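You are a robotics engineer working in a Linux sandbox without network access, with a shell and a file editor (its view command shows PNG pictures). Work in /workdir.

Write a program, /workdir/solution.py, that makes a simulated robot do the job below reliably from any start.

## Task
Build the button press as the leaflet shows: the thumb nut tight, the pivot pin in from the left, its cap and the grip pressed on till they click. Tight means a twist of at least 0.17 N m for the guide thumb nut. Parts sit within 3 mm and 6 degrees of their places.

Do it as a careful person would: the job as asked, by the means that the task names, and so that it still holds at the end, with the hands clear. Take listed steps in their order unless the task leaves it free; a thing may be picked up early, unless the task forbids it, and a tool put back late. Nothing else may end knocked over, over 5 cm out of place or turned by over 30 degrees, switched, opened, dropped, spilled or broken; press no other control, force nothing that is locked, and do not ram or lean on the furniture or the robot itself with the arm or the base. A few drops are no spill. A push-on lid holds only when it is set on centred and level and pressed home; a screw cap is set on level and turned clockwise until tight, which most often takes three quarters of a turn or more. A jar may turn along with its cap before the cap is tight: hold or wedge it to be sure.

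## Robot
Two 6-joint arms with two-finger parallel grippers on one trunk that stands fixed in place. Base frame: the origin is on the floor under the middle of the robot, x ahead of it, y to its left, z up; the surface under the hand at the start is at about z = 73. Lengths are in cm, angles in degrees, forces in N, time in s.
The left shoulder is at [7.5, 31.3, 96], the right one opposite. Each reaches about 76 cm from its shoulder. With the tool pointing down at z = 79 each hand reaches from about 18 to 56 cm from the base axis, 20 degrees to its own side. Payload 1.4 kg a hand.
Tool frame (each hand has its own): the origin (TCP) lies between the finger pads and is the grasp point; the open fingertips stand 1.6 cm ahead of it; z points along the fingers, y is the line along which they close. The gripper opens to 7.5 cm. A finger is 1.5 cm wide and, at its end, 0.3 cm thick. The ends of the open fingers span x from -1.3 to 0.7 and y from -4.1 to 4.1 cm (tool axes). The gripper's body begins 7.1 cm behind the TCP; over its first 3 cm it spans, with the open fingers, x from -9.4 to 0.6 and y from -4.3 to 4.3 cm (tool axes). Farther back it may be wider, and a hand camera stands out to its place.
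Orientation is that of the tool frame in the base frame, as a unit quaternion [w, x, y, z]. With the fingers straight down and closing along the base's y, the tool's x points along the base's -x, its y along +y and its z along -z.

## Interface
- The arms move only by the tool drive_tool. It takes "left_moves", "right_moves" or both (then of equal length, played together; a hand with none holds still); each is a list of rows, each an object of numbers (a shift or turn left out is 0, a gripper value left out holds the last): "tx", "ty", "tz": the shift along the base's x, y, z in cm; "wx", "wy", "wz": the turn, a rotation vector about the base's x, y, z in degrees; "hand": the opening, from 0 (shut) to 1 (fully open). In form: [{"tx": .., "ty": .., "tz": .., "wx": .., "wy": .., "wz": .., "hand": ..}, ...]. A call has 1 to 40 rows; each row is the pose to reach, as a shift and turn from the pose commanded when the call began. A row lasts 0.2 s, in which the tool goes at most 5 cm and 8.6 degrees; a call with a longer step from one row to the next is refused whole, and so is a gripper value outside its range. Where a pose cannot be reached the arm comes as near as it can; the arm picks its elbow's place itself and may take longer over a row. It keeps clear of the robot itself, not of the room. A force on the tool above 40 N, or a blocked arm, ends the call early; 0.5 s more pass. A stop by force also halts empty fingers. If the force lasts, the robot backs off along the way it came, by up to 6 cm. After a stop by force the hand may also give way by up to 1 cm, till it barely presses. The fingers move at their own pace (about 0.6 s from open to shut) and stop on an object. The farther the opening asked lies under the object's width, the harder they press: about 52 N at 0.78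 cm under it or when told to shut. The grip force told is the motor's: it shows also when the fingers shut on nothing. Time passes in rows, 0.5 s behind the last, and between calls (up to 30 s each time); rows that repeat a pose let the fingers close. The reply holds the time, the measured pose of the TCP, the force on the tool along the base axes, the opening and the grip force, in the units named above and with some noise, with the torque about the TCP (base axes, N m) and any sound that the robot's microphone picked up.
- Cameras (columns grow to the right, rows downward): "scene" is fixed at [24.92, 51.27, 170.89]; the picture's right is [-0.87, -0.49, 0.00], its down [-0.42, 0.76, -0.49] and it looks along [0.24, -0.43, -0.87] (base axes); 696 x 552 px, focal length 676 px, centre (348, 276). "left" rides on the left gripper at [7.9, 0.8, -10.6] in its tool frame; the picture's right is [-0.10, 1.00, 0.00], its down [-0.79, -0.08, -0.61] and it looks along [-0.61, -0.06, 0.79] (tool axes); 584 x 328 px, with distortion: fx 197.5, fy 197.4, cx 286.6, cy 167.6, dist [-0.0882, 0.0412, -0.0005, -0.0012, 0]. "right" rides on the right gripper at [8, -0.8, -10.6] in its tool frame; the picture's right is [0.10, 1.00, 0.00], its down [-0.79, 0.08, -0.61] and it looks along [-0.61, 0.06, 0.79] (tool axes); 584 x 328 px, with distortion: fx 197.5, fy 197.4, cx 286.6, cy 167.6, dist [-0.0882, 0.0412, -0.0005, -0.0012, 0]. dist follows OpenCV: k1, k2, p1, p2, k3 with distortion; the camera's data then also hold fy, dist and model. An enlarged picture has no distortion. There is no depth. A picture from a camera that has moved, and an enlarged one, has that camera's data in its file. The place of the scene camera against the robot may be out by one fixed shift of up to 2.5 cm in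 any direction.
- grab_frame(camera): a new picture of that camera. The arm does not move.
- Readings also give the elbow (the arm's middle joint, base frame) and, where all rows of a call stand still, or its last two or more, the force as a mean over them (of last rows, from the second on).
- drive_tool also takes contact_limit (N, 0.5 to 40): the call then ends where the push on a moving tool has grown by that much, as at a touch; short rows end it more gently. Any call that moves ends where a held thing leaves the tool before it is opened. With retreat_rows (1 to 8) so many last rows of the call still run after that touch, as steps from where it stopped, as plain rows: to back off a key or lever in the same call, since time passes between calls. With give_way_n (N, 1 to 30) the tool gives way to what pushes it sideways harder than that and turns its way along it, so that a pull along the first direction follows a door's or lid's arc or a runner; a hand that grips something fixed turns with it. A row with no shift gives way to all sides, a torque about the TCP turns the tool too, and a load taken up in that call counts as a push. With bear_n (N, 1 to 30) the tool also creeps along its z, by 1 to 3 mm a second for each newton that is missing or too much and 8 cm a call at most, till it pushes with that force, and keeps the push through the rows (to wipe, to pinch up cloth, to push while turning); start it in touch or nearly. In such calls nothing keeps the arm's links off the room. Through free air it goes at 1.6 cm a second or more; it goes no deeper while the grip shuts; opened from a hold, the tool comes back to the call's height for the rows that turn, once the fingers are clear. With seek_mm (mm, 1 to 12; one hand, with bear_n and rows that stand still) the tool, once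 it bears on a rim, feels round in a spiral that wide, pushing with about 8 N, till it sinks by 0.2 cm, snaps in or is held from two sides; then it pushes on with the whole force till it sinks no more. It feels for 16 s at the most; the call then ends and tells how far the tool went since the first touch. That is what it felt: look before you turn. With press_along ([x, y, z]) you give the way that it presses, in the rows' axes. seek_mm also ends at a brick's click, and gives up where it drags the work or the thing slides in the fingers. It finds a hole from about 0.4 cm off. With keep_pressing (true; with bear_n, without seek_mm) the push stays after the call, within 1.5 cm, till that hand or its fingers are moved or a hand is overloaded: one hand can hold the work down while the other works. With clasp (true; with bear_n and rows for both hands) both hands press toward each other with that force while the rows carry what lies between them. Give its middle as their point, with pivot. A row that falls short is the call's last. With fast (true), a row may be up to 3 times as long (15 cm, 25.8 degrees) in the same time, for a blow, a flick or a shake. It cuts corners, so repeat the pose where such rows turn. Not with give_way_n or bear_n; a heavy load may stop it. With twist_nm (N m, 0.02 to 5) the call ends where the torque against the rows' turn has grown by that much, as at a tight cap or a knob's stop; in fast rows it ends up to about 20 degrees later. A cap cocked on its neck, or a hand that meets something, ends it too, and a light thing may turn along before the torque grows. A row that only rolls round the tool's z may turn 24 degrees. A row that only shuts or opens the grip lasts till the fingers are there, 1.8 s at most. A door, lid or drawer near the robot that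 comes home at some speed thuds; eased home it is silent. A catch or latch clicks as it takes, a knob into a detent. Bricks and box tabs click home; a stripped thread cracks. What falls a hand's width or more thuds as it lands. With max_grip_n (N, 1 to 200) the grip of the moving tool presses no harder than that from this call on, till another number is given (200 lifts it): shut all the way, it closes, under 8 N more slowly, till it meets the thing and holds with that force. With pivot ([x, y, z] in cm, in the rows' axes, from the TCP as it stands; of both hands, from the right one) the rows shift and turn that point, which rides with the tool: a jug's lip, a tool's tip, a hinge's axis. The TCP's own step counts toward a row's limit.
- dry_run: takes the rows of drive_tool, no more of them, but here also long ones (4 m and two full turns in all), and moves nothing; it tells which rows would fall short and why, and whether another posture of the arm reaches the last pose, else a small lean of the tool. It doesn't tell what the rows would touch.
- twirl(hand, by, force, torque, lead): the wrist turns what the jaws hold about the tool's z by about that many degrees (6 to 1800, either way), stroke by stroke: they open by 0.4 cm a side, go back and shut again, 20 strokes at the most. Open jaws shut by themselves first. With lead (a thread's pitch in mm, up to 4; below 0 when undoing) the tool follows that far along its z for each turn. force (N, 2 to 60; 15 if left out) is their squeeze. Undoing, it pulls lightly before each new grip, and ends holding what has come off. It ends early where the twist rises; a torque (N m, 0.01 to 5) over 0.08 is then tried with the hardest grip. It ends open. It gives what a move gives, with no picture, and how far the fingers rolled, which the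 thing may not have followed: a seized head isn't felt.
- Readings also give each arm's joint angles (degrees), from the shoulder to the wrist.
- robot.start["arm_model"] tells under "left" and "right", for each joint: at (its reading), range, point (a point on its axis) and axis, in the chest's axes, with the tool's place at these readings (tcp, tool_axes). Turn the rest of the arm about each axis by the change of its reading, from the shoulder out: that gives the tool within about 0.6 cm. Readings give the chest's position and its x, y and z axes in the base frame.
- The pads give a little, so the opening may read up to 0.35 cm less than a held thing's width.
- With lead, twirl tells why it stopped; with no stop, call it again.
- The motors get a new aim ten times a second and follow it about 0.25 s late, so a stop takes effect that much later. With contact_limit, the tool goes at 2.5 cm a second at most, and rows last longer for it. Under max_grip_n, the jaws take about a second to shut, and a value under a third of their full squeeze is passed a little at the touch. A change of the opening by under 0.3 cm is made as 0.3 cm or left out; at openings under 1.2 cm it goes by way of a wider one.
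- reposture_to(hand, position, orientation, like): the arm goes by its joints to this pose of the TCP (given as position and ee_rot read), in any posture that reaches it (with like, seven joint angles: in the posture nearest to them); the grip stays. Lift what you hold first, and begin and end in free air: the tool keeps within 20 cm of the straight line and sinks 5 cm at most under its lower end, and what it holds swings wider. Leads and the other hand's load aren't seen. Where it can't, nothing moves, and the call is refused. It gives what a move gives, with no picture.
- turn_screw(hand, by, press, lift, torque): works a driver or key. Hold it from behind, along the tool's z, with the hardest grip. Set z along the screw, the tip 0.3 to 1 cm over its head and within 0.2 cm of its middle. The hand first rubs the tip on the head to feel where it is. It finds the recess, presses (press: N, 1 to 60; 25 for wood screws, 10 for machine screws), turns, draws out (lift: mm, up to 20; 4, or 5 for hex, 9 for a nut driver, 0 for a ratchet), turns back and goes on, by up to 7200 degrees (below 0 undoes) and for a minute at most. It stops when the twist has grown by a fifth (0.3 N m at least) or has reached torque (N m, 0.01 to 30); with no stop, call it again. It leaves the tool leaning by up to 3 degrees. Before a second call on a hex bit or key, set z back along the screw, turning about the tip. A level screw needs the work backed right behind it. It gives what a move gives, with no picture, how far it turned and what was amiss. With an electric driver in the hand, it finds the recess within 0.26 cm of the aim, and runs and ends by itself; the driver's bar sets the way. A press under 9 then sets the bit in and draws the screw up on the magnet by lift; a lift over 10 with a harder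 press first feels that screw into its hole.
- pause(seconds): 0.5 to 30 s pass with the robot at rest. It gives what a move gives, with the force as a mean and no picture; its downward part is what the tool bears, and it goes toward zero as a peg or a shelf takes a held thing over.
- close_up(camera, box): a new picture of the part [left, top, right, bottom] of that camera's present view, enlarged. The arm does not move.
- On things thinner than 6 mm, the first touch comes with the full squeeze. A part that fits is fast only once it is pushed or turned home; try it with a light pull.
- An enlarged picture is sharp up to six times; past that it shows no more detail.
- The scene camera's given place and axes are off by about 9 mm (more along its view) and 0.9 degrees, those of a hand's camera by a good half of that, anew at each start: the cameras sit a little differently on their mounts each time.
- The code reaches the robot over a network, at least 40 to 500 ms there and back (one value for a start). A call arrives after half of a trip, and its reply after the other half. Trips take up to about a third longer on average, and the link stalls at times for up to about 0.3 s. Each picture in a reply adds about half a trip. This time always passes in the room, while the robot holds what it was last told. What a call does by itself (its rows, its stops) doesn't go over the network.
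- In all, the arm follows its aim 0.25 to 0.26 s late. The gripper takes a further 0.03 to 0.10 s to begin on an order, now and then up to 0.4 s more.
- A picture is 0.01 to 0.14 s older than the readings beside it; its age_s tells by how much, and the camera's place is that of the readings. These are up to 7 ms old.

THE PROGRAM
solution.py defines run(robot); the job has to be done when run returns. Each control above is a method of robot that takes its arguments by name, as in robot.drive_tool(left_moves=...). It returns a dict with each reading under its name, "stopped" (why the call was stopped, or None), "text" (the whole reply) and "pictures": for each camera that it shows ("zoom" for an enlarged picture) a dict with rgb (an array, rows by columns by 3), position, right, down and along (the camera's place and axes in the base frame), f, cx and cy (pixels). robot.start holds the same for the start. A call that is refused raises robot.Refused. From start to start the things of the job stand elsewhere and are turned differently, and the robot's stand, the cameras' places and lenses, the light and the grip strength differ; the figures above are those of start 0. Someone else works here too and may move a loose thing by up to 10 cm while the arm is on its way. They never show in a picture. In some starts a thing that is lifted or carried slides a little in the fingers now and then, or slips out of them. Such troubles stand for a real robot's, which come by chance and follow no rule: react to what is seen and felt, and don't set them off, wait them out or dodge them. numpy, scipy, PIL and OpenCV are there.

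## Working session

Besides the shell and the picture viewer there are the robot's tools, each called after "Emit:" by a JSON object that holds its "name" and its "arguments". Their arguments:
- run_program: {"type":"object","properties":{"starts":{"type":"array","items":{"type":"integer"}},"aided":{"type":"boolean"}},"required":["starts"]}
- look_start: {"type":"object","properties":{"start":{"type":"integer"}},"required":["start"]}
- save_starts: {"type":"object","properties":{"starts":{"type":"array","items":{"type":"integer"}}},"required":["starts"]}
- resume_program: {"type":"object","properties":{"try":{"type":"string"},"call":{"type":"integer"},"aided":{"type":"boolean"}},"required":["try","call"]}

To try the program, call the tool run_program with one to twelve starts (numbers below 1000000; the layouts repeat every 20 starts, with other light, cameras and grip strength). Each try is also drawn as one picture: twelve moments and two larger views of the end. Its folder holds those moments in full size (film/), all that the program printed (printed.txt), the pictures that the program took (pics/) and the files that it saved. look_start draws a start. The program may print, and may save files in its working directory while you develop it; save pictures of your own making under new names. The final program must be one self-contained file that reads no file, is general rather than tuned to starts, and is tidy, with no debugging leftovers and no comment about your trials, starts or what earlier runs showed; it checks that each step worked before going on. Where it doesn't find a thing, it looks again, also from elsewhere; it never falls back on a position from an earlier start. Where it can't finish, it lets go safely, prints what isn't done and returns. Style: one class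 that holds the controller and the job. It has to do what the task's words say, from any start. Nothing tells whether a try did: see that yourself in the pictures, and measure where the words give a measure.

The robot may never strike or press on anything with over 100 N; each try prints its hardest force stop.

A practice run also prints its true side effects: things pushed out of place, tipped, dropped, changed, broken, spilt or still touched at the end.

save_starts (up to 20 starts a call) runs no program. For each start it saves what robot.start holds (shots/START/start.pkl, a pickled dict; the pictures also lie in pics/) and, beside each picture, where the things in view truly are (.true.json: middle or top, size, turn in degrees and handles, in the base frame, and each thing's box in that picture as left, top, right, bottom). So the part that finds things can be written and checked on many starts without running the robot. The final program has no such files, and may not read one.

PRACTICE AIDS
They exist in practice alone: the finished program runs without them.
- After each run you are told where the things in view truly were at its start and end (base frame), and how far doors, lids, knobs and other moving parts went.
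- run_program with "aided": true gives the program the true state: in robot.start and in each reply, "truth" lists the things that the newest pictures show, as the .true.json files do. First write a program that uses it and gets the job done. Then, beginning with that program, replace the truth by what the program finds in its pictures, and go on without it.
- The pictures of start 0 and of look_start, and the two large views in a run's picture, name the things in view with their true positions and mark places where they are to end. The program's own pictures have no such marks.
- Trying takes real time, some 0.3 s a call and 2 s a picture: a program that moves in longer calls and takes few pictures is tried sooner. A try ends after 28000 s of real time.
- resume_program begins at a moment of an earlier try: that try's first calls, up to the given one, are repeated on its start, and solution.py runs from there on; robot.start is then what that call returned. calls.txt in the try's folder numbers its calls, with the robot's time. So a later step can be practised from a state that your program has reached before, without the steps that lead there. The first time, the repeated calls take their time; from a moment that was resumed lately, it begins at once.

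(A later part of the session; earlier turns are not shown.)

View /tmp/a.png

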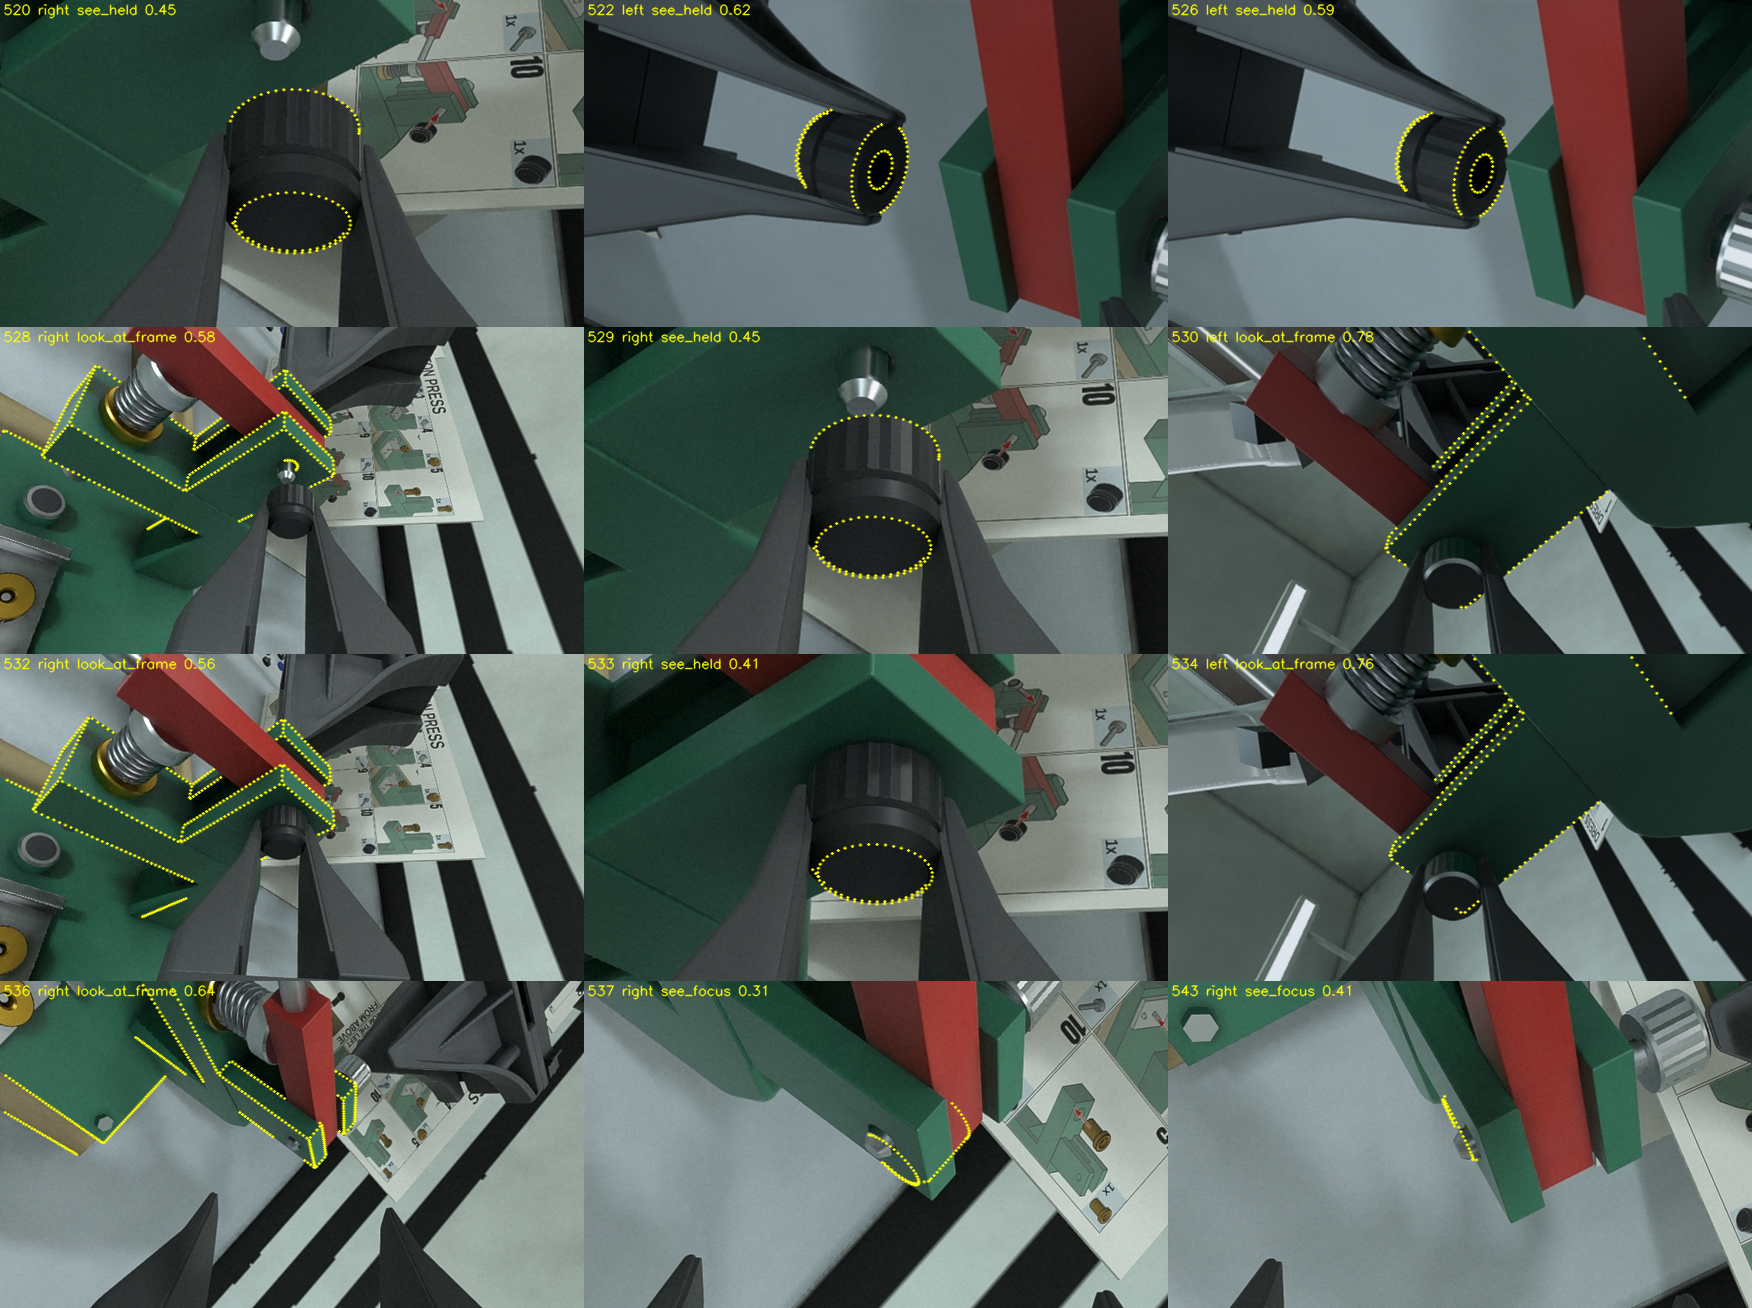

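```bash
cd /workdir; cat /tmp/tr.py; python /tmp/tr.py 046_start89 'pivot pin' 'pivot cap' 2>&1 | tail -40; cat dev/spy.py
```

```text
import sys,pickle,numpy as np
S=pickle.load(open(f'/workdir/runs/{sys.argv[1]}/shots.pkl','rb'));last={}
for r in S:
    for n in sys.argv[2:]:
        t=r['truth'].get(n)
        if t and (n not in last or np.abs(np.subtract(t['centre'],last[n]['centre'])).max()>.15 or t.get('tilt')!=last[n].get('tilt')): print('v',r['n'],'#',r['call'],r['by'],n,t['centre'],t['yaw'],t.get('tilt'));last[n]=t
v 0 # 3 overviews pivot pin [49.8, 12.0, 77.0] -73.0 180
v 0 # 3 overviews pivot cap [44.8, -9.8, 73.8] 96.0 0
v 96 # 129 see_held pivot cap [44.7, -9.8, 75.4] 97.0 1
v 97 # 131 see_held pivot cap [35.6, 4.6, 75.1] -97.0 1
v 98 # 137 check_frame pivot cap [35.7, 4.8, 73.8] -97.0 0
v 125 # 185 see_held pivot pin [49.7, 11.7, 77.0] -74.0 180
v 454 # 972 see_held pivot pin [49.7, 12.2, 80.0] -73.0 178
v 455 # 975 look_at_frame pivot pin [48.1, -3.7, 95.8] 1.0 90
v 459 # 984 look_at_frame pivot pin [48.5, -4.2, 95.9] 3.0 90
v 463 # 995 look_at_frame pivot pin [49.4, -2.9, 95.5] 3.0 90
v 467 # 1004 look_at_frame pivot pin [48.6, -3.8, 95.7] 2.0 90
v 471 # 1018 look_at_frame pivot pin [49.2, -3.1, 95.4] 3.0 90
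v 475 # 1027 look_at_frame pivot pin [48.5, -4.2, 95.8] 2.0 90
v 479 # 1039 look_at_frame pivot pin [48.6, -9.5, 95.8] 2.0 90
v 493 # 1068 see_held pivot cap [35.7, 4.7, 76.0] -97.0 0
v 494 # 1071 look_at_frame pivot cap [49.1, -14.8, 96.1] 180.0 88
v 498 # 1079 look_at_frame pivot cap [49.0, -14.1, 95.8] 180.0 89
v 502 # 1088 look_at_frame pivot cap [49.1, -13.9, 96.0] -180.0 89
v 507 # 1115 look_at_frame pivot pin [48.6, -9.2, 95.7] 1.0 90
v 507 # 1115 look_at_frame pivot cap [49.3, -13.2, 96.3] 177.0 88
v 511 # 1124 see_held pivot cap [50.8, -27.5, 75.5] -140.0 2
v 512 # 1131 check_frame pivot cap [50.4, -27.6, 73.8] -141.0 0
v 518 # 1145 see_held pivot cap [50.6, -27.8, 75.7] -140.0 1
v 519 # 1148 look_at_frame pivot cap [48.8, -14.9, 96.1] -179.0 90
v 523 # 1154 look_at_frame pivot cap [48.8, -14.1, 95.9] -179.0 89
v 528 # 1168 look_at_frame pivot pin [48.6, -9.2, 95.7] 1.0 89
v 529 # 1169 see_held pivot pin [48.6, -9.2, 95.7] 1.0 90
v 532 # 1181 look_at_frame pivot pin [48.6, -8.8, 95.7] 0.0 90
v 532 # 1181 look_at_frame pivot cap [48.6, -12.4, 95.7] -179.0 90
v 536 # 1193 look_at_frame pivot pin [48.6, -8.7, 95.7] 3.0 88
v 536 # 1193 look_at_frame pivot cap [52.0, -99.1, 74.0] 77.0 90
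import pickle,time,os,sys
np.set_printoptions(precision=2,suppress=True,linewidth=170)
GY=180
NAMES={'die':'lower die','guide':'edge guide','nut':'guide thumb nut','bush':'guide bush','spring':'return spring','ram':'press ram','lever':'press lever','pin':'pivot pin','cap':'pivot cap','grip':'lever grip','block':'die block'}
LOG=open('log.txt','a',buffering=1) if __name__!='offline' else sys.stdout
def log(*a): print(*a,file=LOG)
class Tap:
    def __init__(s,r): s.r=r;s.start=r.start;s.Refused=r.Refused;s.n=0;s.truth={};s.t=0;s.pics=0;s.real=0;s.eat(r.start)
    def eat(s,r):
        for t in r.get('truth',[]) or []: s.truth[t['name']]=t
        s.t=r.get('t',s.t)
    def __getattr__(s,k):
        if k.startswith('__'): raise AttributeError(k)
        def f(**a):
            s.n+=1;t0=time.time();r=getattr(s.r,k)(**a);s.real+=time.time()-t0;s.eat(r);s.pics+=k in('close_up','grab_frame')
            e=[l[:260] for l in r['text'].split('\n') if l.strip() and not l.startswith(('left_','right_','chest','t:')) and 'joints allow' not in l and 'stops so far' not in l] if k not in('close_up','grab_frame') else []
            if e or r.get('stopped'): log(f'   ! #{s.n} {k}',r.get('stopped'),e)
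            return r
        return f
_fit=fit;LAST={}
def fit(shape,T,v,trust,widths=(4,2,1)):
    m=_fit(shape,T,v,trust,widths)
    if 'id' in v:
        d=v['id']['fits'];k=len(shape['edges'])
        if k not in d or m.score>d[k][0]:
            e=outline(shape,m.pose,v);d[k]=(m.score,np.float32(project(v,apply(m.pose,e[:,:3]))),inverse(v['camera'])@m.pose)
    return m
class Spy(PressBuilder):
    def __init__(s,robot):
        s.shots=[];s.t0=time.time();super().__init__(Tap(robot))
    def say(s,*a): log(f'[#{s.robot.n} t={s.robot.t:.0f} real={time.time()-s.t0:.0f} cpu={time.process_time():.0f}]',*a)
    def look(s,name,point=None,radius=0.):
        v=super().look(name,point,radius);n=len(s.shots);os.makedirs('v',exist_ok=True)
        cv2.imwrite(f'v/{n:03d}.png',v['rgb'][...,::-1])
        v['id']=dict(n=n,call=s.robot.n,name=name,f=v['f'],centre=v['centre'],camera=v['camera'],fits={},by=sys._getframe(1).f_code.co_name,gap=dict(s.gap),read=dict(s.read),mounts=s.mounts,frame=None if s.frame_anchor is None else s.frame(),truth=dict(s.robot.truth),held={h:(n,inverse(s.camera(h))@s.load(h)) for h,(n,_) in s.held.items()},seated=dict(s.seated))
        s.shots.append(v['id']);return v
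    def see_frame(s,view,reach=0.):
        a=inverse(view['camera'])@s.frame();ok=super().see_frame(view,reach);d=between(a@shift(0,2,15),inverse(view['camera'])@s.frame()@shift(0,2,15))
        log(f"   v{view['id']['n']} {view['name']} frame {'ok' if ok else 'FAILED'} {max([f[0] for f in view['id']['fits'].values()],default=0):.2f}",d);return ok
    def dump(s): pickle.dump(s.shots,open('shots.pkl','wb'))
    def checkpoint(s,tag):
        d={k:v for k,v in s.__dict__.items() if k not in('robot','shots','t0')};d['_truth']=s.robot.truth;d['_n']=s.robot.n
        os.makedirs('cp',exist_ok=True);pickle.dump({k:(v if k!='fixtures' else [tuple(b) for b in v]) for k,v in d.items()},open(f'cp/{tag}.pkl','wb'));s.say('CHECKPOINT',tag,'call',s.robot.n)
    def restore(s,path):
        d=pickle.load(open(path,'rb'));s.robot.truth=d.pop('_truth');s.robot.n=d.pop('_n');s.__dict__.update(d);s.last_seen=s.last_seen if isinstance(s.last_seen,dict) else {};s.fixtures=[Box(*b) for b in s.fixtures];s.troubles=0;s.failed={h:[] for h in SIDE}
        n=6*len(BLOCKS)-len(s.state);s.state=np.pad(s.state,(0,n));s.spread=np.pad(s.spread,(0,n))
    def true_frame(s):
        t=s.robot.truth['press frame'];return pose(turn(2,t['yaw']),[*t['centre'][:2],73])@shift(-FRAME_MIDDLE)
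    def true_parts(s):
        for k,n in NAMES.items():
            t=s.robot.truth.get(n)
            if not t or k in s.seated or k in [n for n,_ in s.held.values()]: continue
            c=np.array(t['centre']);R=turn(2,t['yaw'])
            if k=='block': s.loose[k]=pose(turn(2,t['yaw']+(90 if t['size'][0]<t['size'][1] else 0)),[c[0],c[1],73])
            elif k=='guide': s.loose[k]=pose(R,[c[0],c[1],73])@shift(.35,0,0)
            elif k=='lever': s.loose[k]=pose(turn(2,t['yaw']),[c[0],c[1],73])@shift(0,7.6,0)
            elif k=='grip': s.loose[k]=shift(c[0],c[1],73)@pose(turn(2,t['yaw']+GY))@RESTS['grip'][0]
            else: s.loose[k]=shift(c-[0,0,PARTS[k].height/2])
def resumed(robot,path):
    st=robot.start;d=pickle.load(open(path,'rb'));st['pictures']=d['lens'];s=Spy(robot);s.restore(path);return s
def best(view): return max([f[0] for f in view['id']['fits'].values()],default=0)
def _wrap(name,fn):
    base=getattr(PressBuilder,name,None)
    if base: setattr(Spy,name,lambda s,*a,**k: fn(s,lambda:base(s,*a,**k),*a,**k))
def _loose(s,f,name,a,view,*r):
    T=f();log(f"   v{view['id']['n']} {name} loose {best(view):.2f}",None if T is None else T[:3,3]-a[:3,3]);return T
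def _dumping(tag):
    def g(s,f,*a,**k):
        try: return f()
        except Trouble as e:
            if __name__!='offline': s.args=[[tuple(b) for b in x] if isinstance(x,list) and x and isinstance(x[0],Box) else x for x in a];s.checkpoint(f'fail_{tag}_{s.robot.n}')
            raise
    return g
_wrap('travel',_dumping('travel'))
def _held(s,f,hand,camera=None):
    a=s.load(hand);ok=f();b=s.load(hand);v=s.shots[-1];R=s.frame()[:3,:3].T
    log(f"   v{v['n']} {v['name']} held {ok} {best(dict(id=v)):.2f}",R@(b[:3,3]-a[:3,3]),R@rotvec(b[:3,:3]@a[:3,:3].T));return ok
def _focus(s,f,camera,*a):
    ok=f();v=s.shots[-1];log(f"   v{v['n']} {camera} focus {s.focus} {ok} {best(dict(id=v)):.2f}",s.state[BLOCKS['focus']]);return ok
_wrap('see_focus',_focus)
def _settle(s,f,hand,T,*a,**k):
    n=s.robot.n;e=f();(s.robot.n-n>2) and log(f'   settle in {s.robot.n-n}');return e
def _stroke(s,f,hand,seat,keys):
    b=s.off_seat(hand,seat);e=f();log(f'   #{s.robot.n} {sys._getframe(2).f_code.co_name}',b[:3],'->',e,'lag',*s.lag[hand][:,:4].round(1));return e
def _plan(s,f,name,*a):
    L=_dumping('plan')(s,f,name,*a);c,h,g,k,p=L;s.say('plan',name,h,round(angle(g[:3,2],-Z)),'w',width_of(name,g),'skew',k,'cost',round(c,1),None if p is None else (p[:2,3],p[2,:3].round(1)));return L
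def _take(s,f,hand,name,grasp,*a):
    ok=f();s.say('take',hand,name,ok,'gap',s.gap[hand],s.joints(hand).round());return ok
for n,fn in dict(see_loose=_loose,see_held=_held,settle=_settle,stroke=_stroke,plan=_plan,take=_take).items(): _wrap(n,fn)
def rel(s,name):
    t=s.robot.truth[NAMES[name]];return apply(inverse(s.true_frame()),t['centre']),t.get('tilt'),t['yaw']
def tf(s):
    t=s.robot.truth.get('press frame');return t and (t['centre'][:2],t['yaw'],t.get('tilt'))
def _step(s,f):
    name=s.to_do()[0];s.say('STEP',name)
    try: f()
    except Trouble as e: s.say('TROUBLE',name,e);raise
    s.say('DONE',name,s.robot.truth and rel(s,name));s.checkpoint(name)
def _haul(s,f,way):
    s.say('haul from',stance_of(s.frame()),tf(s),'to',way[-1],len(way));f();s.say('hauled',stance_of(s.frame()),tf(s))
def _hg(s,f,way):
    h,g,c=f();s.say('  grasp',h,g[:3,3],'tilt',angle(g[:3,2],-Z).round(),'spin',heading(g[:3,1]).round(),c,'to',way[c-1],'effort',s.haul_loads(h,frame_at(way[:c],73.),g)[1].max().round(2));return h,g,c
def _survey(s,f):
    n=len(s.shots);m=s.missing();f();e={}
    if s.robot.truth:
        L=s.loose;s.loose={};s.true_parts();T,s.loose=s.loose,L
        e={k:round(float(d),1) for k in L if k in T and (d:=np.linalg.norm(apply(L[k],middle_of(k))-apply(T[k],middle_of(k))))>1.5}
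    s.say('survey',len(s.shots)-n,'pics; sought',m,'errors',e,'frame',stance_of(s.frame()),tf(s))
def _mark(tag):
    def g(s,f,*a,**k): r=f();s.checkpoint(tag);return r
    return g
def _tell(tag):
    def g(s,f,*a,**k):
        try: r=f()
        except Trouble as e: s.say(tag,'TROUBLE',e);raise
        s.say(tag,[x for x in a if isinstance(x,(str,Exception))],r if not isinstance(r,tuple) else r[0]);return r
    return g
for n,fn in dict(do_step=_step,haul=_haul,haul_grasp=_hg,survey=_survey,get_ready=_mark('ready'),bring_home=_mark('home'),
  **{k:_tell(k) for k in 'see_seated tighten_nut snap_cap snap_grip press recover forget find_frame inspect_loose set_down lay_down tumble refute enter lower retake leave'.split()}).items(): _wrap(n,fn)
_push=PressBuilder.push
def push(s,hand,T,*a,**k):
    ok=_push(s,hand,T,*a,**k)
    if sys._getframe(1).f_code.co_name=='drag': log('   drag',ok,'off',between(T if T.ndim==2 else T[-1],s.tool(hand)).round(1),'lead',s.lead(hand).round(1),'F',a[1][-1].round(),a[2][-1].round(1),'gap',s.gap[hand])
    return ok
Spy.push=push
_drive=PressBuilder.drive
def drive(s,aims,gaps=None,**o):
    ok=_drive(s,aims,gaps,**o);by=sys._getframe(1).f_code.co_name
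    if by=='press': log('   press',ok,*[f"{k[0]} at {apply(inverse(s.frame()),s.tool(k)[:3,3])} q {s.joints(k).round()} maxlead {np.abs(joints_for(k,aims[k])[0]-s.read[k]).max(0).round(1)}" for k in SIDE])
    return ok
Spy.drive=drive
def guarded(s,f):
    import traceback
    try: f()
    except Exception: log(traceback.format_exc());print('CRASH',traceback.format_exc()[-300:])
    finally: s.say('END');s.dump()
PATIENCE=7
_recover=Spy.recover
def recover(s,t):
    s.troubles=getattr(s,'troubles',0)+1
    if s.troubles>PATIENCE: raise RuntimeError('too many troubles')
    return _recover(s,t)
Spy.recover=recover
```

```bash
cd /workdir; for r in runs/046_start* runs/045_start*; do echo "== $r"; awk '/STEP cap/,/DONE cap/' $r/log.txt | grep -v "^   v\|settle\|plan\|take\|survey" | cut -c1-110 | head -24; done 2>/dev/null | sed 's/ lag .*//; s/real=[0-9]* cpu=[0-9]*//' | head -230
```

```text
== runs/046_start81
[#1045 t=1584 ] STEP cap
[#1092 t=1641 ] enter ['right'] None
   #1093 lower [-0.07 -0.05  0.79] -> [ 0.03 -0.21 -0.33 -0.41  0.33 -0.53]
[#1093 t=1642 ] lower ['right'] True
   press True l at [-3.81  5.37 22.9 ] q [-21.  53.  93. -54. -70.  98.] maxlead [2.9 0.1 0.2 1.4 3.1 1.5] r a
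   ! #1095 drive_tool None ['heard: snap']
   press True l at [-3.7   5.43 22.93] q [-22.  53.  93. -54. -69.  98.] maxlead [5.2 0.3 0.4 1.9 5.2 1.8] r a
[#1095 t=1648 ] press ['right', 'left'] None
[#1102 t=1652 ] leave ['right'] None
[#1109 t=1662 ] see_seated ['cap'] True
[#1109 t=1662 ] DONE cap (array([ 2.75,  5.58, 22.7 ]), 90, 3.0)
== runs/046_start82
[#846 t=1294 ] STEP cap
   #894 rock [0.1  0.07 0.81] -> [-0.03  0.05  0.19 -0.59  0.27  0.2 ]
[#894 t=1355 ] enter ['right'] None
[#894 t=1355 ] lower ['right'] True
   press True l at [-3.86  5.51 22.96] q [-24.  35. 126. -72. -56. -79.] maxlead [2.8 0.4 1.  0.4 1.8 0.2] r a
   ! #896 drive_tool None ['heard: snap']
   press True l at [-3.7   5.34 22.96] q [-25.  35. 126. -72. -56. -79.] maxlead [4.6 0.5 1.7 0.5 3.7 0.4] r a
[#896 t=1361 ] press ['right', 'left'] None
[#903 t=1366 ] leave ['right'] None
[#910 t=1376 ] see_seated ['cap'] True
[#910 t=1376 ] DONE cap (array([ 2.8 ,  5.59, 22.7 ]), 90, -170.0)
== runs/046_start84
[#783 t=1250 ] STEP cap
   #837 rock [0.02 0.12 0.89] -> [ 0.03  0.13  0.4  -0.29 -0.31  0.75]
[#837 t=1310 ] enter ['right'] None
   #838 lower [0.03 0.13 0.4 ] -> [0.01 0.16 0.17 0.17 0.01 0.51]
[#838 t=1312 ] lower ['right'] True
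   press True l at [-3.66  5.42 22.88] q [-26.  34. 110. -45. -58. -38.] maxlead [2.9 0.1 0.5 2.5 2.  0.1] r a
   press True l at [-3.91  5.53 22.84] q [-25.  34. 110. -45. -59. -37.] maxlead [5.2 0.1 0.7 3.4 3.5 0. ] r a
   press True l at [-3.74  5.51 22.93] q [-26.  34. 109. -43. -58. -38.] maxlead [7.8 0.7 2.  5.7 5.  0.2] r a
[#841 t=1321 ] press ['right', 'left'] None
[#848 t=1325 ] leave ['right'] None
[#855 t=1336 ] see_seated ['cap'] True
   ! #864 drive_tool None ['heard: snap']
[#867 t=1363 ] snap_cap [] True
[#867 t=1363 ] DONE cap (array([ 2.82,  5.5 , 22.7 ]), 90, 3.0)
== runs/046_start86
[#828 t=1500 ] STEP cap
   #869 rock [0.05 0.03 0.89] -> [ 0.08 -0.16  0.23 -0.78 -0.05  0.23]
[#869 t=1563 ] enter ['right'] None
[#869 t=1563 ] lower ['right'] True
   press True l at [-3.9   5.5  22.94] q [-25.  50.  83. -35. -67.  43.] maxlead [2.9 0.  0.3 1.7 2.6 0.1] r a
   ! #871 drive_tool None ['heard: snap']
   press True l at [-3.76  5.41 22.87] q [-25.  50.  83. -35. -67.  42.] maxlead [5.2 0.4 0.5 2.7 4.4 0.6] r a
[#871 t=1570 ] press ['right', 'left'] None
[#878 t=1576 ] leave ['right'] None
[#885 t=1585 ] see_seated ['cap'] True
[#885 t=1585 ] DONE cap (array([ 2.77,  5.33, 22.7 ]), 90, 179.0)
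== runs/046_start87
== runs/046_start88
[#826 t=1290 ] STEP cap
   #865 rock [0.07 0.01 0.94] -> [ 0.04 -0.09  0.37  0.12 -0.34 -0.62]
[#865 t=1343 ] enter ['right'] None
   #866 lower [ 0.04 -0.09  0.37] -> [ 0.03 -0.1   0.   -0.06 -0.23  0.2 ]
[#866 t=1344 ] lower ['right'] True
   press True l at [-3.93  5.65 23.16] q [-21.  30. 105. -23. -64. -20.] maxlead [3.  0.1 0.4 3.1 0.9 0.5] r a
   press True l at [-3.76  5.58 23.22] q [-22.  30. 105. -21. -63. -20.] maxlead [5.5 0.  0.8 5.6 1.9 0.6] r a
   press True l at [-3.75  5.5  23.21] q [-22.  30. 105. -23. -64. -20.] maxlead [7.1 0.1 1.  7.5 3.4 0.8] r a
[#869 t=1353 ] press ['right', 'left'] None
[#876 t=1357 ] leave ['right'] None
[#883 t=1369 ] see_seated ['cap'] True
   ! #892 drive_tool None ['heard: snap']
[#895 t=1399 ] snap_cap [] True
[#895 t=1399 ] DONE cap (array([ 2.82,  5.5 , 22.7 ]), 90, 3.0)
== runs/046_start89
[#1056 t=1754 ] STEP cap
   #1104 rock [0.39 0.   1.  ] -> [0.26 0.12 0.88 0.59 0.03 0.32]
   #1105 rock [0.26 0.12 0.88] -> [ 0.35  0.15  0.81  0.29 -0.34  0.81]
   #1106 rock [0.35 0.15 0.81] -> [ 0.36  0.15  0.77  0.12 -0.07  0.59]
[#1106 t=1841 ] enter ['right'] None
   #1107 lower [0.36 0.15 0.77] -> [ 0.55  0.05  0.71 -0.26 -0.5   0.27]
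   #1108 rock [0.55 0.05 0.71] -> [ 0.41  0.2   0.72  0.26 -0.26  0.73]
   #1109 lower [0.41 0.2  0.72] -> [ 0.59  0.17  0.69 -0.41 -0.59  0.63]
   #1110 rock [0.59 0.17 0.69] -> [ 0.35  0.26  0.64  0.3  -0.38  0.98]
   #1111 lower [0.35 0.26 0.64] -> [ 0.46  0.28  0.64 -0.56 -0.84  0.47]
[#1111 t=1853 ] lower ['right'] False
   press True l at [-4.45  5.75 22.61] q [-26.  38. 109. -56. -62. -41.] maxlead [3.2 0.8 1.2 2.5 0.9 2. ] r a
   press True l at [-4.28  5.54 22.56] q [-26.  39. 110. -57. -62. -40.] maxlead [6.1 0.2 1.3 3.1 2.3 2.1] r a
   press True l at [-4.39  5.76 22.55] q [-26.  39. 109. -55. -62. -42.] maxlead [7.6 0.3 0.9 3.6 3.4 2.4] r a
[#1114 t=1863 ] press ['right', 'left'] None
[#1118 t=1863 ] leave TROUBLE the cap is beside its place
[#1118 t=1863 ] TROUBLE cap the cap is beside its place
[#1128 t=1884 ] set_down ['right'] None
[#1128 t=1884 ] recover [Trouble('the cap is beside its place')] None
[#1134 t=1896 ] STEP cap
[#1174 t=1953 ] enter ['right'] None
   #1175 lower [ 0.12 -0.06  0.68] -> [ 0.03 -0.07  0.42 -0.09 -0.04 -0.27]
   #1176 rock [ 0.03 -0.07  0.42] -> [-0.04 -0.01  0.38 -0.02 -0.26  0.17]
   #1177 lower [-0.04 -0.01  0.38] -> [-0.23  0.16 -0.21  0.45  0.   -0.77]
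== runs/046_start93
[#1106 t=1603 ] STEP cap
[#1151 t=1659 ] enter ['right'] None
   #1152 lower [0.02 0.15 0.71] -> [ 0.24  0.19  0.14  0.04  0.8  -0.63]
[#1152 t=1660 ] lower ['right'] True
   press True l at [-3.7   5.59 22.72] q [-28.  31. 122. -62. -56. -40.] maxlead [2.7 0.2 1.2 1.  2.  0.2] r a
   ! #1154 drive_tool None ['heard: snap']
   press True l at [-3.78  5.63 22.74] q [-28.  31. 122. -63. -56. -40.] maxlead [4.7 0.2 2.  1.2 3.8 0.1] r a
[#1154 t=1666 ] press ['right', 'left'] None
[#1161 t=1672 ] leave ['right'] None
[#1168 t=1685 ] see_seated ['cap'] True
[#1168 t=1685 ] DONE cap (array([ 2.85,  5.58, 22.7 ]), 90, 6.0)
== runs/046_start94
[#882 t=1347 ] STEP cap
   #924 rock [0.04 0.   0.88] -> [-0.07 -0.15  0.07 -0.7   0.68 -0.83]
[#924 t=1400 ] enter ['right'] None
[#924 t=1400 ] lower ['right'] True
   press True l at [-3.93  5.68 22.79] q [-32.  34. 116. -60. -49. -29.] maxlead [2.5 0.2 1.  1.4 0.8 0.1] r a
   press True l at [-3.77  5.6  22.84] q [-32.  34. 116. -60. -49. -30.] maxlead [4.7 0.1 1.9 3.2 1.4 0.1] r a
   ! #927 drive_tool None ['heard: snap']
   press True l at [-3.84  5.58 22.77] q [-32.  34. 116. -60. -49. -30.] maxlead [5.9 0.2 2.7 2.9 2.8 0.3] r a
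[#927 t=1409 ] press ['right', 'left'] None
[#934 t=1413 ] leave ['right'] None
[#941 t=1424 ] see_seated ['cap'] True
[#941 t=1424 ] DONE cap (array([ 2.8 ,  5.43, 22.7 ]), 90, 6.0)
== runs/046_start99
[#813 t=1315 ] STEP cap
   #856 rock [-0.14 -0.08  1.  ] -> [ 0.04  0.06  0.45 -0.37  0.18  0.4 ]
[#856 t=1371 ] enter ['right'] None
   #857 lower [0.04 0.06 0.45] -> [-0.06 -0.    0.11  0.21  0.24  0.31]
[#857 t=1372 ] lower ['right'] True
   press True l at [-3.69  5.73 22.86] q [-22.  40. 104. -54. -61.  20.] maxlead [2.9 0.3 1.1 0.9 0.9 0.3] r a
   ! #859 drive_tool None ['heard: snap']
   press True l at [-3.55  5.67 22.84] q [-22.  40. 104. -53. -61.  20.] maxlead [5.4 0.2 2.  1.7 1.7 0.3] r a
[#859 t=1378 ] press ['right', 'left'] None
[#866 t=1382 ] leave ['right'] None
[#873 t=1393 ] see_seated ['cap'] True
[#873 t=1393 ] DONE cap (array([ 2.9 ,  5.42, 22.7 ]), 90, -173.0)
== runs/045_start61
== runs/045_start64
== runs/045_start66
[#814 t=1356 ] STEP cap
   #878 rock [-0.12  0.01  1.  ] -> [-0.28  0.2   1.01  0.08  0.55 -0.26]
   #900 rock [-0.16  0.03  1.03] -> [-0.18  0.17  1.01  0.32  0.42 -0.3 ]
   #921 lean_in [ 0.15 -0.02  1.32] -> [ 0.25 -0.12  0.14 -0.82  1.11 -0.35]
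[#921 t=1488 ] enter ['right'] None
[#921 t=1488 ] lower ['right'] True
   press True l at [-4.03  5.49 22.98] q [-29.  33. 103. -29. -55. -33.] maxlead [3.1 0.  0.7 3.7 1.6 0.5] r a
   press True l at [-3.9   5.4  22.98] q [-30.  33. 103. -29. -55. -34.] maxlead [5.9 0.1 0.9 6.2 3.5 0.5] r a
   ! #924 drive_tool None ['heard: snap']
   press True l at [-3.93  5.46 23.01] q [-29.  33. 102. -28. -55. -33.] maxlead [7.4 0.1 1.5 7.3 5.1 0.6] r a
[#924 t=1497 ] press ['right', 'left'] None
[#932 t=1502 ] leave ['right'] None
[#939 t=1511 ] see_seated ['cap'] True
[#939 t=1511 ] DONE cap (array([ 2.77,  5.53, 22.7 ]), 90, -180.0)
== runs/045_start67
== runs/045_start69
== runs/045_start71
[#926 t=1381 ] STEP cap
[#946 t=1411 ] set_down ['left'] None
   #1007 rock [0.03 0.01 0.92] -> [-0.2  -0.16 -0.04  0.69  0.83 -0.19]
[#1007 t=1484 ] enter ['right'] None
[#1007 t=1484 ] lower ['right'] True
   press True l at [-3.67  5.6  23.12] q [-23.  43.  85. -17. -65.  12.] maxlead [2.7 0.3 0.5 3.4 0.8 0. ] r a
   ! #1009 drive_tool None ['heard: snap']
   press True l at [-3.81  5.72 23.05] q [-23.  43.  85. -18. -66.  11.] maxlead [5.2 0.9 0.7 5.5 1.5 0.1] r a
[#1009 t=1490 ] press ['right', 'left'] None
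[#1016 t=1494 ] leave ['right'] None
[#1023 t=1503 ] see_seated ['cap'] True
[#1023 t=1503 ] DONE cap (array([ 2.76,  5.47, 22.7 ]), 90, 5.0)
== runs/045_start73
== runs/045_start74
== runs/045_start77
[#996 t=1656 ] STEP cap
   #1032 rock [-0.05  0.1   0.94] -> [ 0.13 -0.02  0.22 -0.76 -0.5   0.26]
[#1032 t=1713 ] enter ['right'] None
[#1032 t=1713 ] lower ['right'] True
   press True l at [-4.01  5.59 22.71] q [-22.  47.  94. -50. -66.  49.] maxlead [3.3 0.1 0.6 0.4 2.3 0.2] r a
   press True l at [-3.75  5.32 22.66] q [-22.  47.  94. -49. -65.  48.] maxlead [5.6 0.6 0.7 0.7 3.7 0.1] r a
   ! #1035 drive_tool None ['heard: snap']
   press True l at [-3.82  5.42 22.65] q [-22.  47.  94. -50. -66.  49.] maxlead [7.2 0.9 2.  2.1 4.8 0.1] r a
[#1035 t=1722 ] press ['right', 'left'] None
[#1042 t=1727 ] leave ['right'] None
[#1049 t=1736 ] see_seated ['cap'] True
[#1049 t=1736 ] DONE cap (array([ 2.92,  5.59, 22.7 ]), 90, 4.0)
== runs/045_start79
```

```bash
cd /workdir; awk '/STEP grip/,/END/' runs/046_start82/log.txt | grep -v "^   v\|settle" | cut -c1-330 | tail -22; ls runs/046_start82 runs/046_start82/film; tail -12 runs/046_start82/calls.txt | cut -c1-200
```

```text
[#915 t=1388 real=1745 cpu=183] STEP grip
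[#915 t=1388 real=1746 cpu=183] plan grip right 95 w 2.18 skew 0 cost 0.8 None
[#927 t=1406 real=1755 cpu=184] take right grip True gap 2.06 [  4.  55.  76.  46. -10. 110.]
   #949 put_grip [0.01 0.02 4.33] -> [-0.02 -0.12  3.01  0.06  0.08 -0.09] lag [-0.3 -1.2  0.5 -1.4] [ 0.7  0.4  1.2 -0. ]
   #956 lower [ 0.07 -0.11  2.98] -> [ 0.   -0.04  1.2   1.88  0.99 -0.24] lag [-0.3 -1.2  0.5 -1.4] [ 0.7  0.4  1.2 -0. ]
   #957 lower [ 0.   -0.04  1.2 ] -> [-0.1  -0.12  0.13 -0.07 -0.17 -0.12] lag [-0.3 -1.2  0.5 -1.4] [ 0.7  0.4  1.2 -0. ]
[#957 t=1437 real=1802 cpu=189] lower ['right'] True
[#966 t=1442 real=1815 cpu=190] leave ['right'] None
[#970 t=1446 real=1820 cpu=192] see_seated ['grip'] True
   press True l at [ -0.63 -13.55  22.86] q [-80.  37.  88.  54.  59. -91.] maxlead [6.3 0.1 1.2 1.  6.5 0.3] r at [11.11 -5.12  5.16] q [ 14.  31. 114.  22.   7. -20.] maxlead [0.2 4.9 3.9 1.  4.1 0.9]
   press True l at [ -0.79 -13.73  22.87] q [-80.  37.  89.  54.  60. -91.] maxlead [7.5 0.6 1.3 2.1 8.1 0.5] r at [11.38 -5.14  5.21] q [ 13.  31. 115.  21.   8. -19.] maxlead [0.  6.2 4.4 1.7 6.3 0.7]
   ! #987 drive_tool stopped in row 6 (right hand): the force on the tool passed its limit at 40 N (the readings are from after the stop); the commanded pose is now the measured one ['heard: snap', 'stopped in row 6 (right hand): the force on the tool passed its limit at 40 N (the readings are from after the stop); the commanded
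   press False l at [ -0.98 -12.84  22.91] q [-79.  37.  88.  55.  59. -90.] maxlead [8.3 0.6 1.5 1.1 9.4 0.6] r at [10.65 -5.14  5.16] q [ 14.  31. 114.  22.   8. -20.] maxlead [0.  8.5 5.2 2.8 8.2 1.3]
[#987 t=1488 real=1891 cpu=195] press ['left', 'right'] None
[#991 t=1494 real=1902 cpu=195] snap_grip [] True
[#991 t=1494 real=1902 cpu=195] DONE grip (array([ -0.12, -11.24,  22.6 ]), 90, -83.0)
[#991 t=1494 real=1902 cpu=195] CHECKPOINT grip call 991
[#994 t=1508 real=1909 cpu=196] END
runs/046_start82:
calls.txt
cp
film
film.png
log.txt
pics
printed.txt
shots.pkl
solution.py
v

runs/046_start82/film:
00_0s.png
01_55s.png
02_98s.png
03_159s.png
04_253s.png
05_348s.png
06_541s.png
07_715s.png
08_887s.png
09_1096s.png
10_1286s.png
11_1509s.png
983 1478.8 s drive_tool
984 1480.3 s drive_tool
985 1483.3 s drive_tool
986 1486.3 s drive_tool
987 1488.0 s drive_tool
988 1488.9 s drive_tool
989 1490.3 s drive_tool
990 1491.9 s drive_tool
991 1493.5 s drive_tool
992 1502.5 s drive_tool
993 1503.5 s drive_tool
994 1508.5 s drive_tool
```

```bash
cd /workdir; for r in runs/046_start* runs/045_start*; do echo "== $r"; awk '/STEP grip/,/END/' $r/log.txt | grep "press \|! \|DONE\|TROUBLE" | sed 's/q \[[^]]*\]//g; s/real=[0-9]* cpu=[0-9]*//' | cut -c1-200 ; done 2>/dev/null
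```

```text
== runs/046_start81
   press True l at [  0.66 -13.71  23.08]  maxlead [6.3 0.2 2.  1.4 5.3 0.7] r at [10.75 -5.06  5.3 ]  maxlead [0.1 4.8 3.2 1.5 0.5 0.7]
   ! #1195 drive_tool None ['heard: snap']
   press True l at [  0.56 -13.55  23.17]  maxlead [7.5 0.3 2.5 1.5 6.2 1. ] r at [10.89 -5.04  5.25]  maxlead [0.  7.  4.5 1.6 0.3 0.8]
[#1195 t=1780 ] press ['left', 'right'] None
[#1199 t=1785 ] DONE grip (array([  0.58, -11.01,  22.6 ]), 90, -86.0)
== runs/046_start82
   press True l at [ -0.63 -13.55  22.86]  maxlead [6.3 0.1 1.2 1.  6.5 0.3] r at [11.11 -5.12  5.16]  maxlead [0.2 4.9 3.9 1.  4.1 0.9]
   press True l at [ -0.79 -13.73  22.87]  maxlead [7.5 0.6 1.3 2.1 8.1 0.5] r at [11.38 -5.14  5.21]  maxlead [0.  6.2 4.4 1.7 6.3 0.7]
   ! #987 drive_tool stopped in row 6 (right hand): the force on the tool passed its limit at 40 N (the readings are from after the stop); the commanded pose is now the measured one ['heard: snap', 's
   press False l at [ -0.98 -12.84  22.91]  maxlead [8.3 0.6 1.5 1.1 9.4 0.6] r at [10.65 -5.14  5.16]  maxlead [0.  8.5 5.2 2.8 8.2 1.3]
[#987 t=1488 ] press ['left', 'right'] None
[#991 t=1494 ] DONE grip (array([ -0.12, -11.24,  22.6 ]), 90, -83.0)
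== runs/046_start84
   press True l at [  0.04 -13.73  22.98]  maxlead [6.3 0.1 0.7 2.4 5.7 0.4] r at [11.21 -4.66  5.32]  maxlead [0.1 5.  3.3 2.7 4.4 0.7]
   ! #960 drive_tool None ['heard: snap']
   press True l at [  0.03 -13.61  23.01]  maxlead [7.6 0.1 0.9 2.9 7.  0.9] r at [11.12 -4.71  5.29]  maxlead [0.2 6.8 4.6 3.1 5.9 0.9]
[#960 t=1488 ] press ['left', 'right'] None
[#964 t=1494 ] DONE grip (array([ -0.15, -10.97,  22.6 ]), 90, 107.0)
== runs/046_start86
   press True l at [  0.01 -13.62  22.95]  maxlead [6.6 0.1 1.2 1.3 5.8 0.7] r at [10.97 -5.23  5.2 ]  maxlead [0.1 4.7 3.2 2.  0.1 0.7]
   press True l at [  0.09 -13.9   22.96]  maxlead [8.  0.5 1.3 1.5 6.9 0.5] r at [10.96 -5.25  5.17]  maxlead [0.2 6.2 4.6 2.2 0.2 0.8]
   ! #962 drive_tool None ['heard: snap']
   press True l at [  0.01 -13.5   22.92]  maxlead [9.6 0.3 1.1 1.3 7.6 0.7] r at [10.94 -5.21  5.18]  maxlead [0.  7.4 4.8 3.5 0.5 0.9]
[#962 t=1712 ] press ['left', 'right'] None
[#966 t=1717 ] DONE grip (array([ -0.02, -11.02,  22.6 ]), 90, -90.0)
== runs/046_start87
== runs/046_start88
   ! #994 drive_tool None ['heard: snap']
   press True l at [  0.27 -13.8   23.  ]  maxlead [5.9 0.5 0.3 0.9 6.  0.8] r at [10.9  -5.23  5.18]  maxlead [0.1 4.7 3.8 4.1 3.6 0.6]
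[#994 t=1525 ] press ['left', 'right'] None
[#998 t=1530 ] DONE grip (array([  0.15, -10.99,  22.6 ]), 90, -87.0)
== runs/046_start89
== runs/046_start93
   press True l at [  0.02 -13.77  23.12]  maxlead [6.8 0.3 1.  0.2 6.1 0.1] r at [11.27 -5.21  5.1 ]  maxlead [0.2 4.1 3.8 1.  3.8 0.5]
   ! #1242 drive_tool None ['heard: snap']
   press True l at [ -0.09 -13.53  23.15]  maxlead [8.  0.8 0.7 0.8 6.9 0.1] r at [11.22 -5.26  5.11]  maxlead [0.5 5.  4.6 1.6 5.8 1.1]
[#1242 t=1798 ] press ['left', 'right'] None
[#1246 t=1803 ] DONE grip (array([  0.15, -10.99,  22.6 ]), 90, -87.0)
== runs/046_start94
   ! #1086 drive_tool None ["left hand out of reach, approached as far as the arm can: row 39 (row 39: the arm would meet the robot's body; short by 0.6 cm and 0.0 degrees)"]
   ! #1088 drive_tool None ["left hand out of reach, approached as far as the arm can: row 1 (row 1: the arm would meet the robot's body; short by 0.4 cm and 1.0 degrees)"]
   ! #1090 drive_tool None ["left hand out of reach, approached as far as the arm can: row 1 (row 1: the arm would meet the robot's body; short by 0.5 cm and 1.0 degrees)"]
[#1091 t=1588 ] snap_grip TROUBLE the left hand was stopped on its way
[#1091 t=1588 ] TROUBLE grip the left hand was stopped on its way
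   ! #1105 drive_tool None ['left hand out of reach, approached as far as the arm can: row 8 (row 8: the arm would meet the other arm; short by 0.6 cm and 1.0 degrees)']
   ! #1110 drive_tool None ['left hand out of reach, approached as far as the arm can: row 3 (row 3: the arm would meet the other arm; short by 0.4 cm and 0.0 degrees)']
   ! #1112 drive_tool None ['left hand out of reach, approached as far as the arm can: row 1 (row 1: the arm would meet the other arm; short by 1.8 cm and 1.0 degrees)']
   ! #1114 drive_tool None ['left hand out of reach, approached as far as the arm can: row 1 (row 1: the arm would meet the other arm; short by 1.8 cm and 1.0 degrees)']
   ! #1116 drive_tool None ['left hand out of reach, approached as far as the arm can: row 1 (row 1: the arm would meet the other arm; short by 2.0 cm and 1.0 degrees)']
   ! #1118 drive_tool None ['left hand out of reach, approached as far as the arm can: row 1 (row 1: the arm would meet the other arm; short by 2.0 cm and 1.0 degrees)']
   ! #1121 drive_tool None ['left hand out of reach, approached as far as the arm can: row 1 (row 1: the arm would meet the other arm; short by 1.6 cm and 2.0 degrees)']
   press False l at [ -0.33 -14.69  24.03]  maxlead [7.5 0.3 0.1 0.8 8.  0.1] r at [11.33 -5.24  5.07]  maxlead [0.  4.9 2.8 1.3 4.2 1.1]
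   ! #1124 drive_tool None ['left hand out of reach, approached as far as the arm can: row 1 (row 1: the arm would meet the other arm; short by 1.6 cm and 3.0 degrees)']
   press False l at [ -0.33 -14.67  24.04]  maxlead [ 9.2  0.2  0.4  0.7 10.   0.1] r at [11.24 -5.23  5.04]  maxlead [0.3 6.5 3.8 1.4 5.5 0.8]
   ! #1127 drive_tool None ['heard: snap']
   press True l at [ -0.62 -14.37  24.12]  maxlead [10.   0.5  0.3  0.7 10.3  0.1] r at [10.59 -5.35  5.03]  maxlead [0.1 7.  4.6 1.5 7.5 1.9]
[#1127 t=1654 ] press ['left', 'right'] None
   ! #1128 drive_tool None ['left hand out of reach, approached as far as the arm can: row 1 (row 1: the arm would meet the other arm; short by 0.6 cm and 1.0 degrees)']
[#1132 t=1659 ] DONE grip (array([  0.52, -11.  ,  22.6 ]), 90, 98.0)
== runs/046_start99
   press True l at [  0.1  -13.84  22.93]  maxlead [6.6 0.4 0.9 0.9 6.4 0.3] r at [10.86 -5.25  5.21]  maxlead [0.2 5.  3.6 2.3 0.  0.7]
   ! #1003 drive_tool None ['heard: snap']
   press True l at [ -0.07 -13.57  22.9 ]  maxlead [8.2 0.9 0.9 0.9 8.  0.2] r at [10.92 -5.24  5.18]  maxlead [0.  7.4 4.7 2.9 0.1 0.3]
[#1003 t=1550 ] press ['left', 'right'] None
[#1007 t=1555 ] DONE grip (array([ -0.11, -10.94,  22.6 ]), 90, -84.0)
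== runs/045_start61
== runs/045_start64
== runs/045_start66
   press True l at [ -0.19 -13.71  23.07]  maxlead [6.4 0.1 0.7 3.1 6.1 0.1] r at [11.19 -5.11  5.13]  maxlead [0.2 4.5 3.3 2.2 4.5 0.9]
   press True l at [ -0.18 -13.78  22.98]  maxlead [7.6 0.1 0.4 3.  7.2 0.3] r at [11.11 -5.15  5.15]  maxlead [0.1 6.5 4.3 3.3 6.2 0.9]
   ! #1014 drive_tool None ['heard: snap']
   press True l at [ -0.3  -13.42  23.21]  maxlead [9.2 0.5 0.6 3.5 8.4 0.2] r at [10.64 -5.22  5.14]  maxlead [0.1 6.8 5.  3.2 8.1 1.2]
[#1014 t=1624 ] press ['left', 'right'] None
[#1018 t=1629 ] DONE grip (array([  0.52, -10.97,  22.6 ]), 90, -91.0)
== runs/045_start67
== runs/045_start69
== runs/045_start71
   ! #1128 drive_tool None ['heard: snap']
   press True l at [  0.31 -13.68  22.86]  maxlead [6.8 0.3 0.6 1.4 5.9 0.6] r at [11.26 -5.02  5.24]  maxlead [0.1 5.  2.9 1.  4.  0.8]
[#1128 t=1644 ] press ['left', 'right'] None
[#1132 t=1649 ] DONE grip (array([  0.42, -10.99,  22.6 ]), 90, -84.0)
== runs/045_start73
== runs/045_start74
== runs/045_start77
   ! #1140 drive_tool None ['heard: snap']
   press True l at [  0.31 -13.69  23.32]  maxlead [6.3 0.5 0.6 1.4 6.1 0.8] r at [10.93 -5.46  5.16]  maxlead [0.1 4.6 3.8 3.9 3.5 0.5]
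[#1140 t=1874 ] press ['left', 'right'] None
[#1144 t=1879 ] DONE grip (array([  0.25, -10.99,  22.6 ]), 90, -108.0)
== runs/045_start79
```

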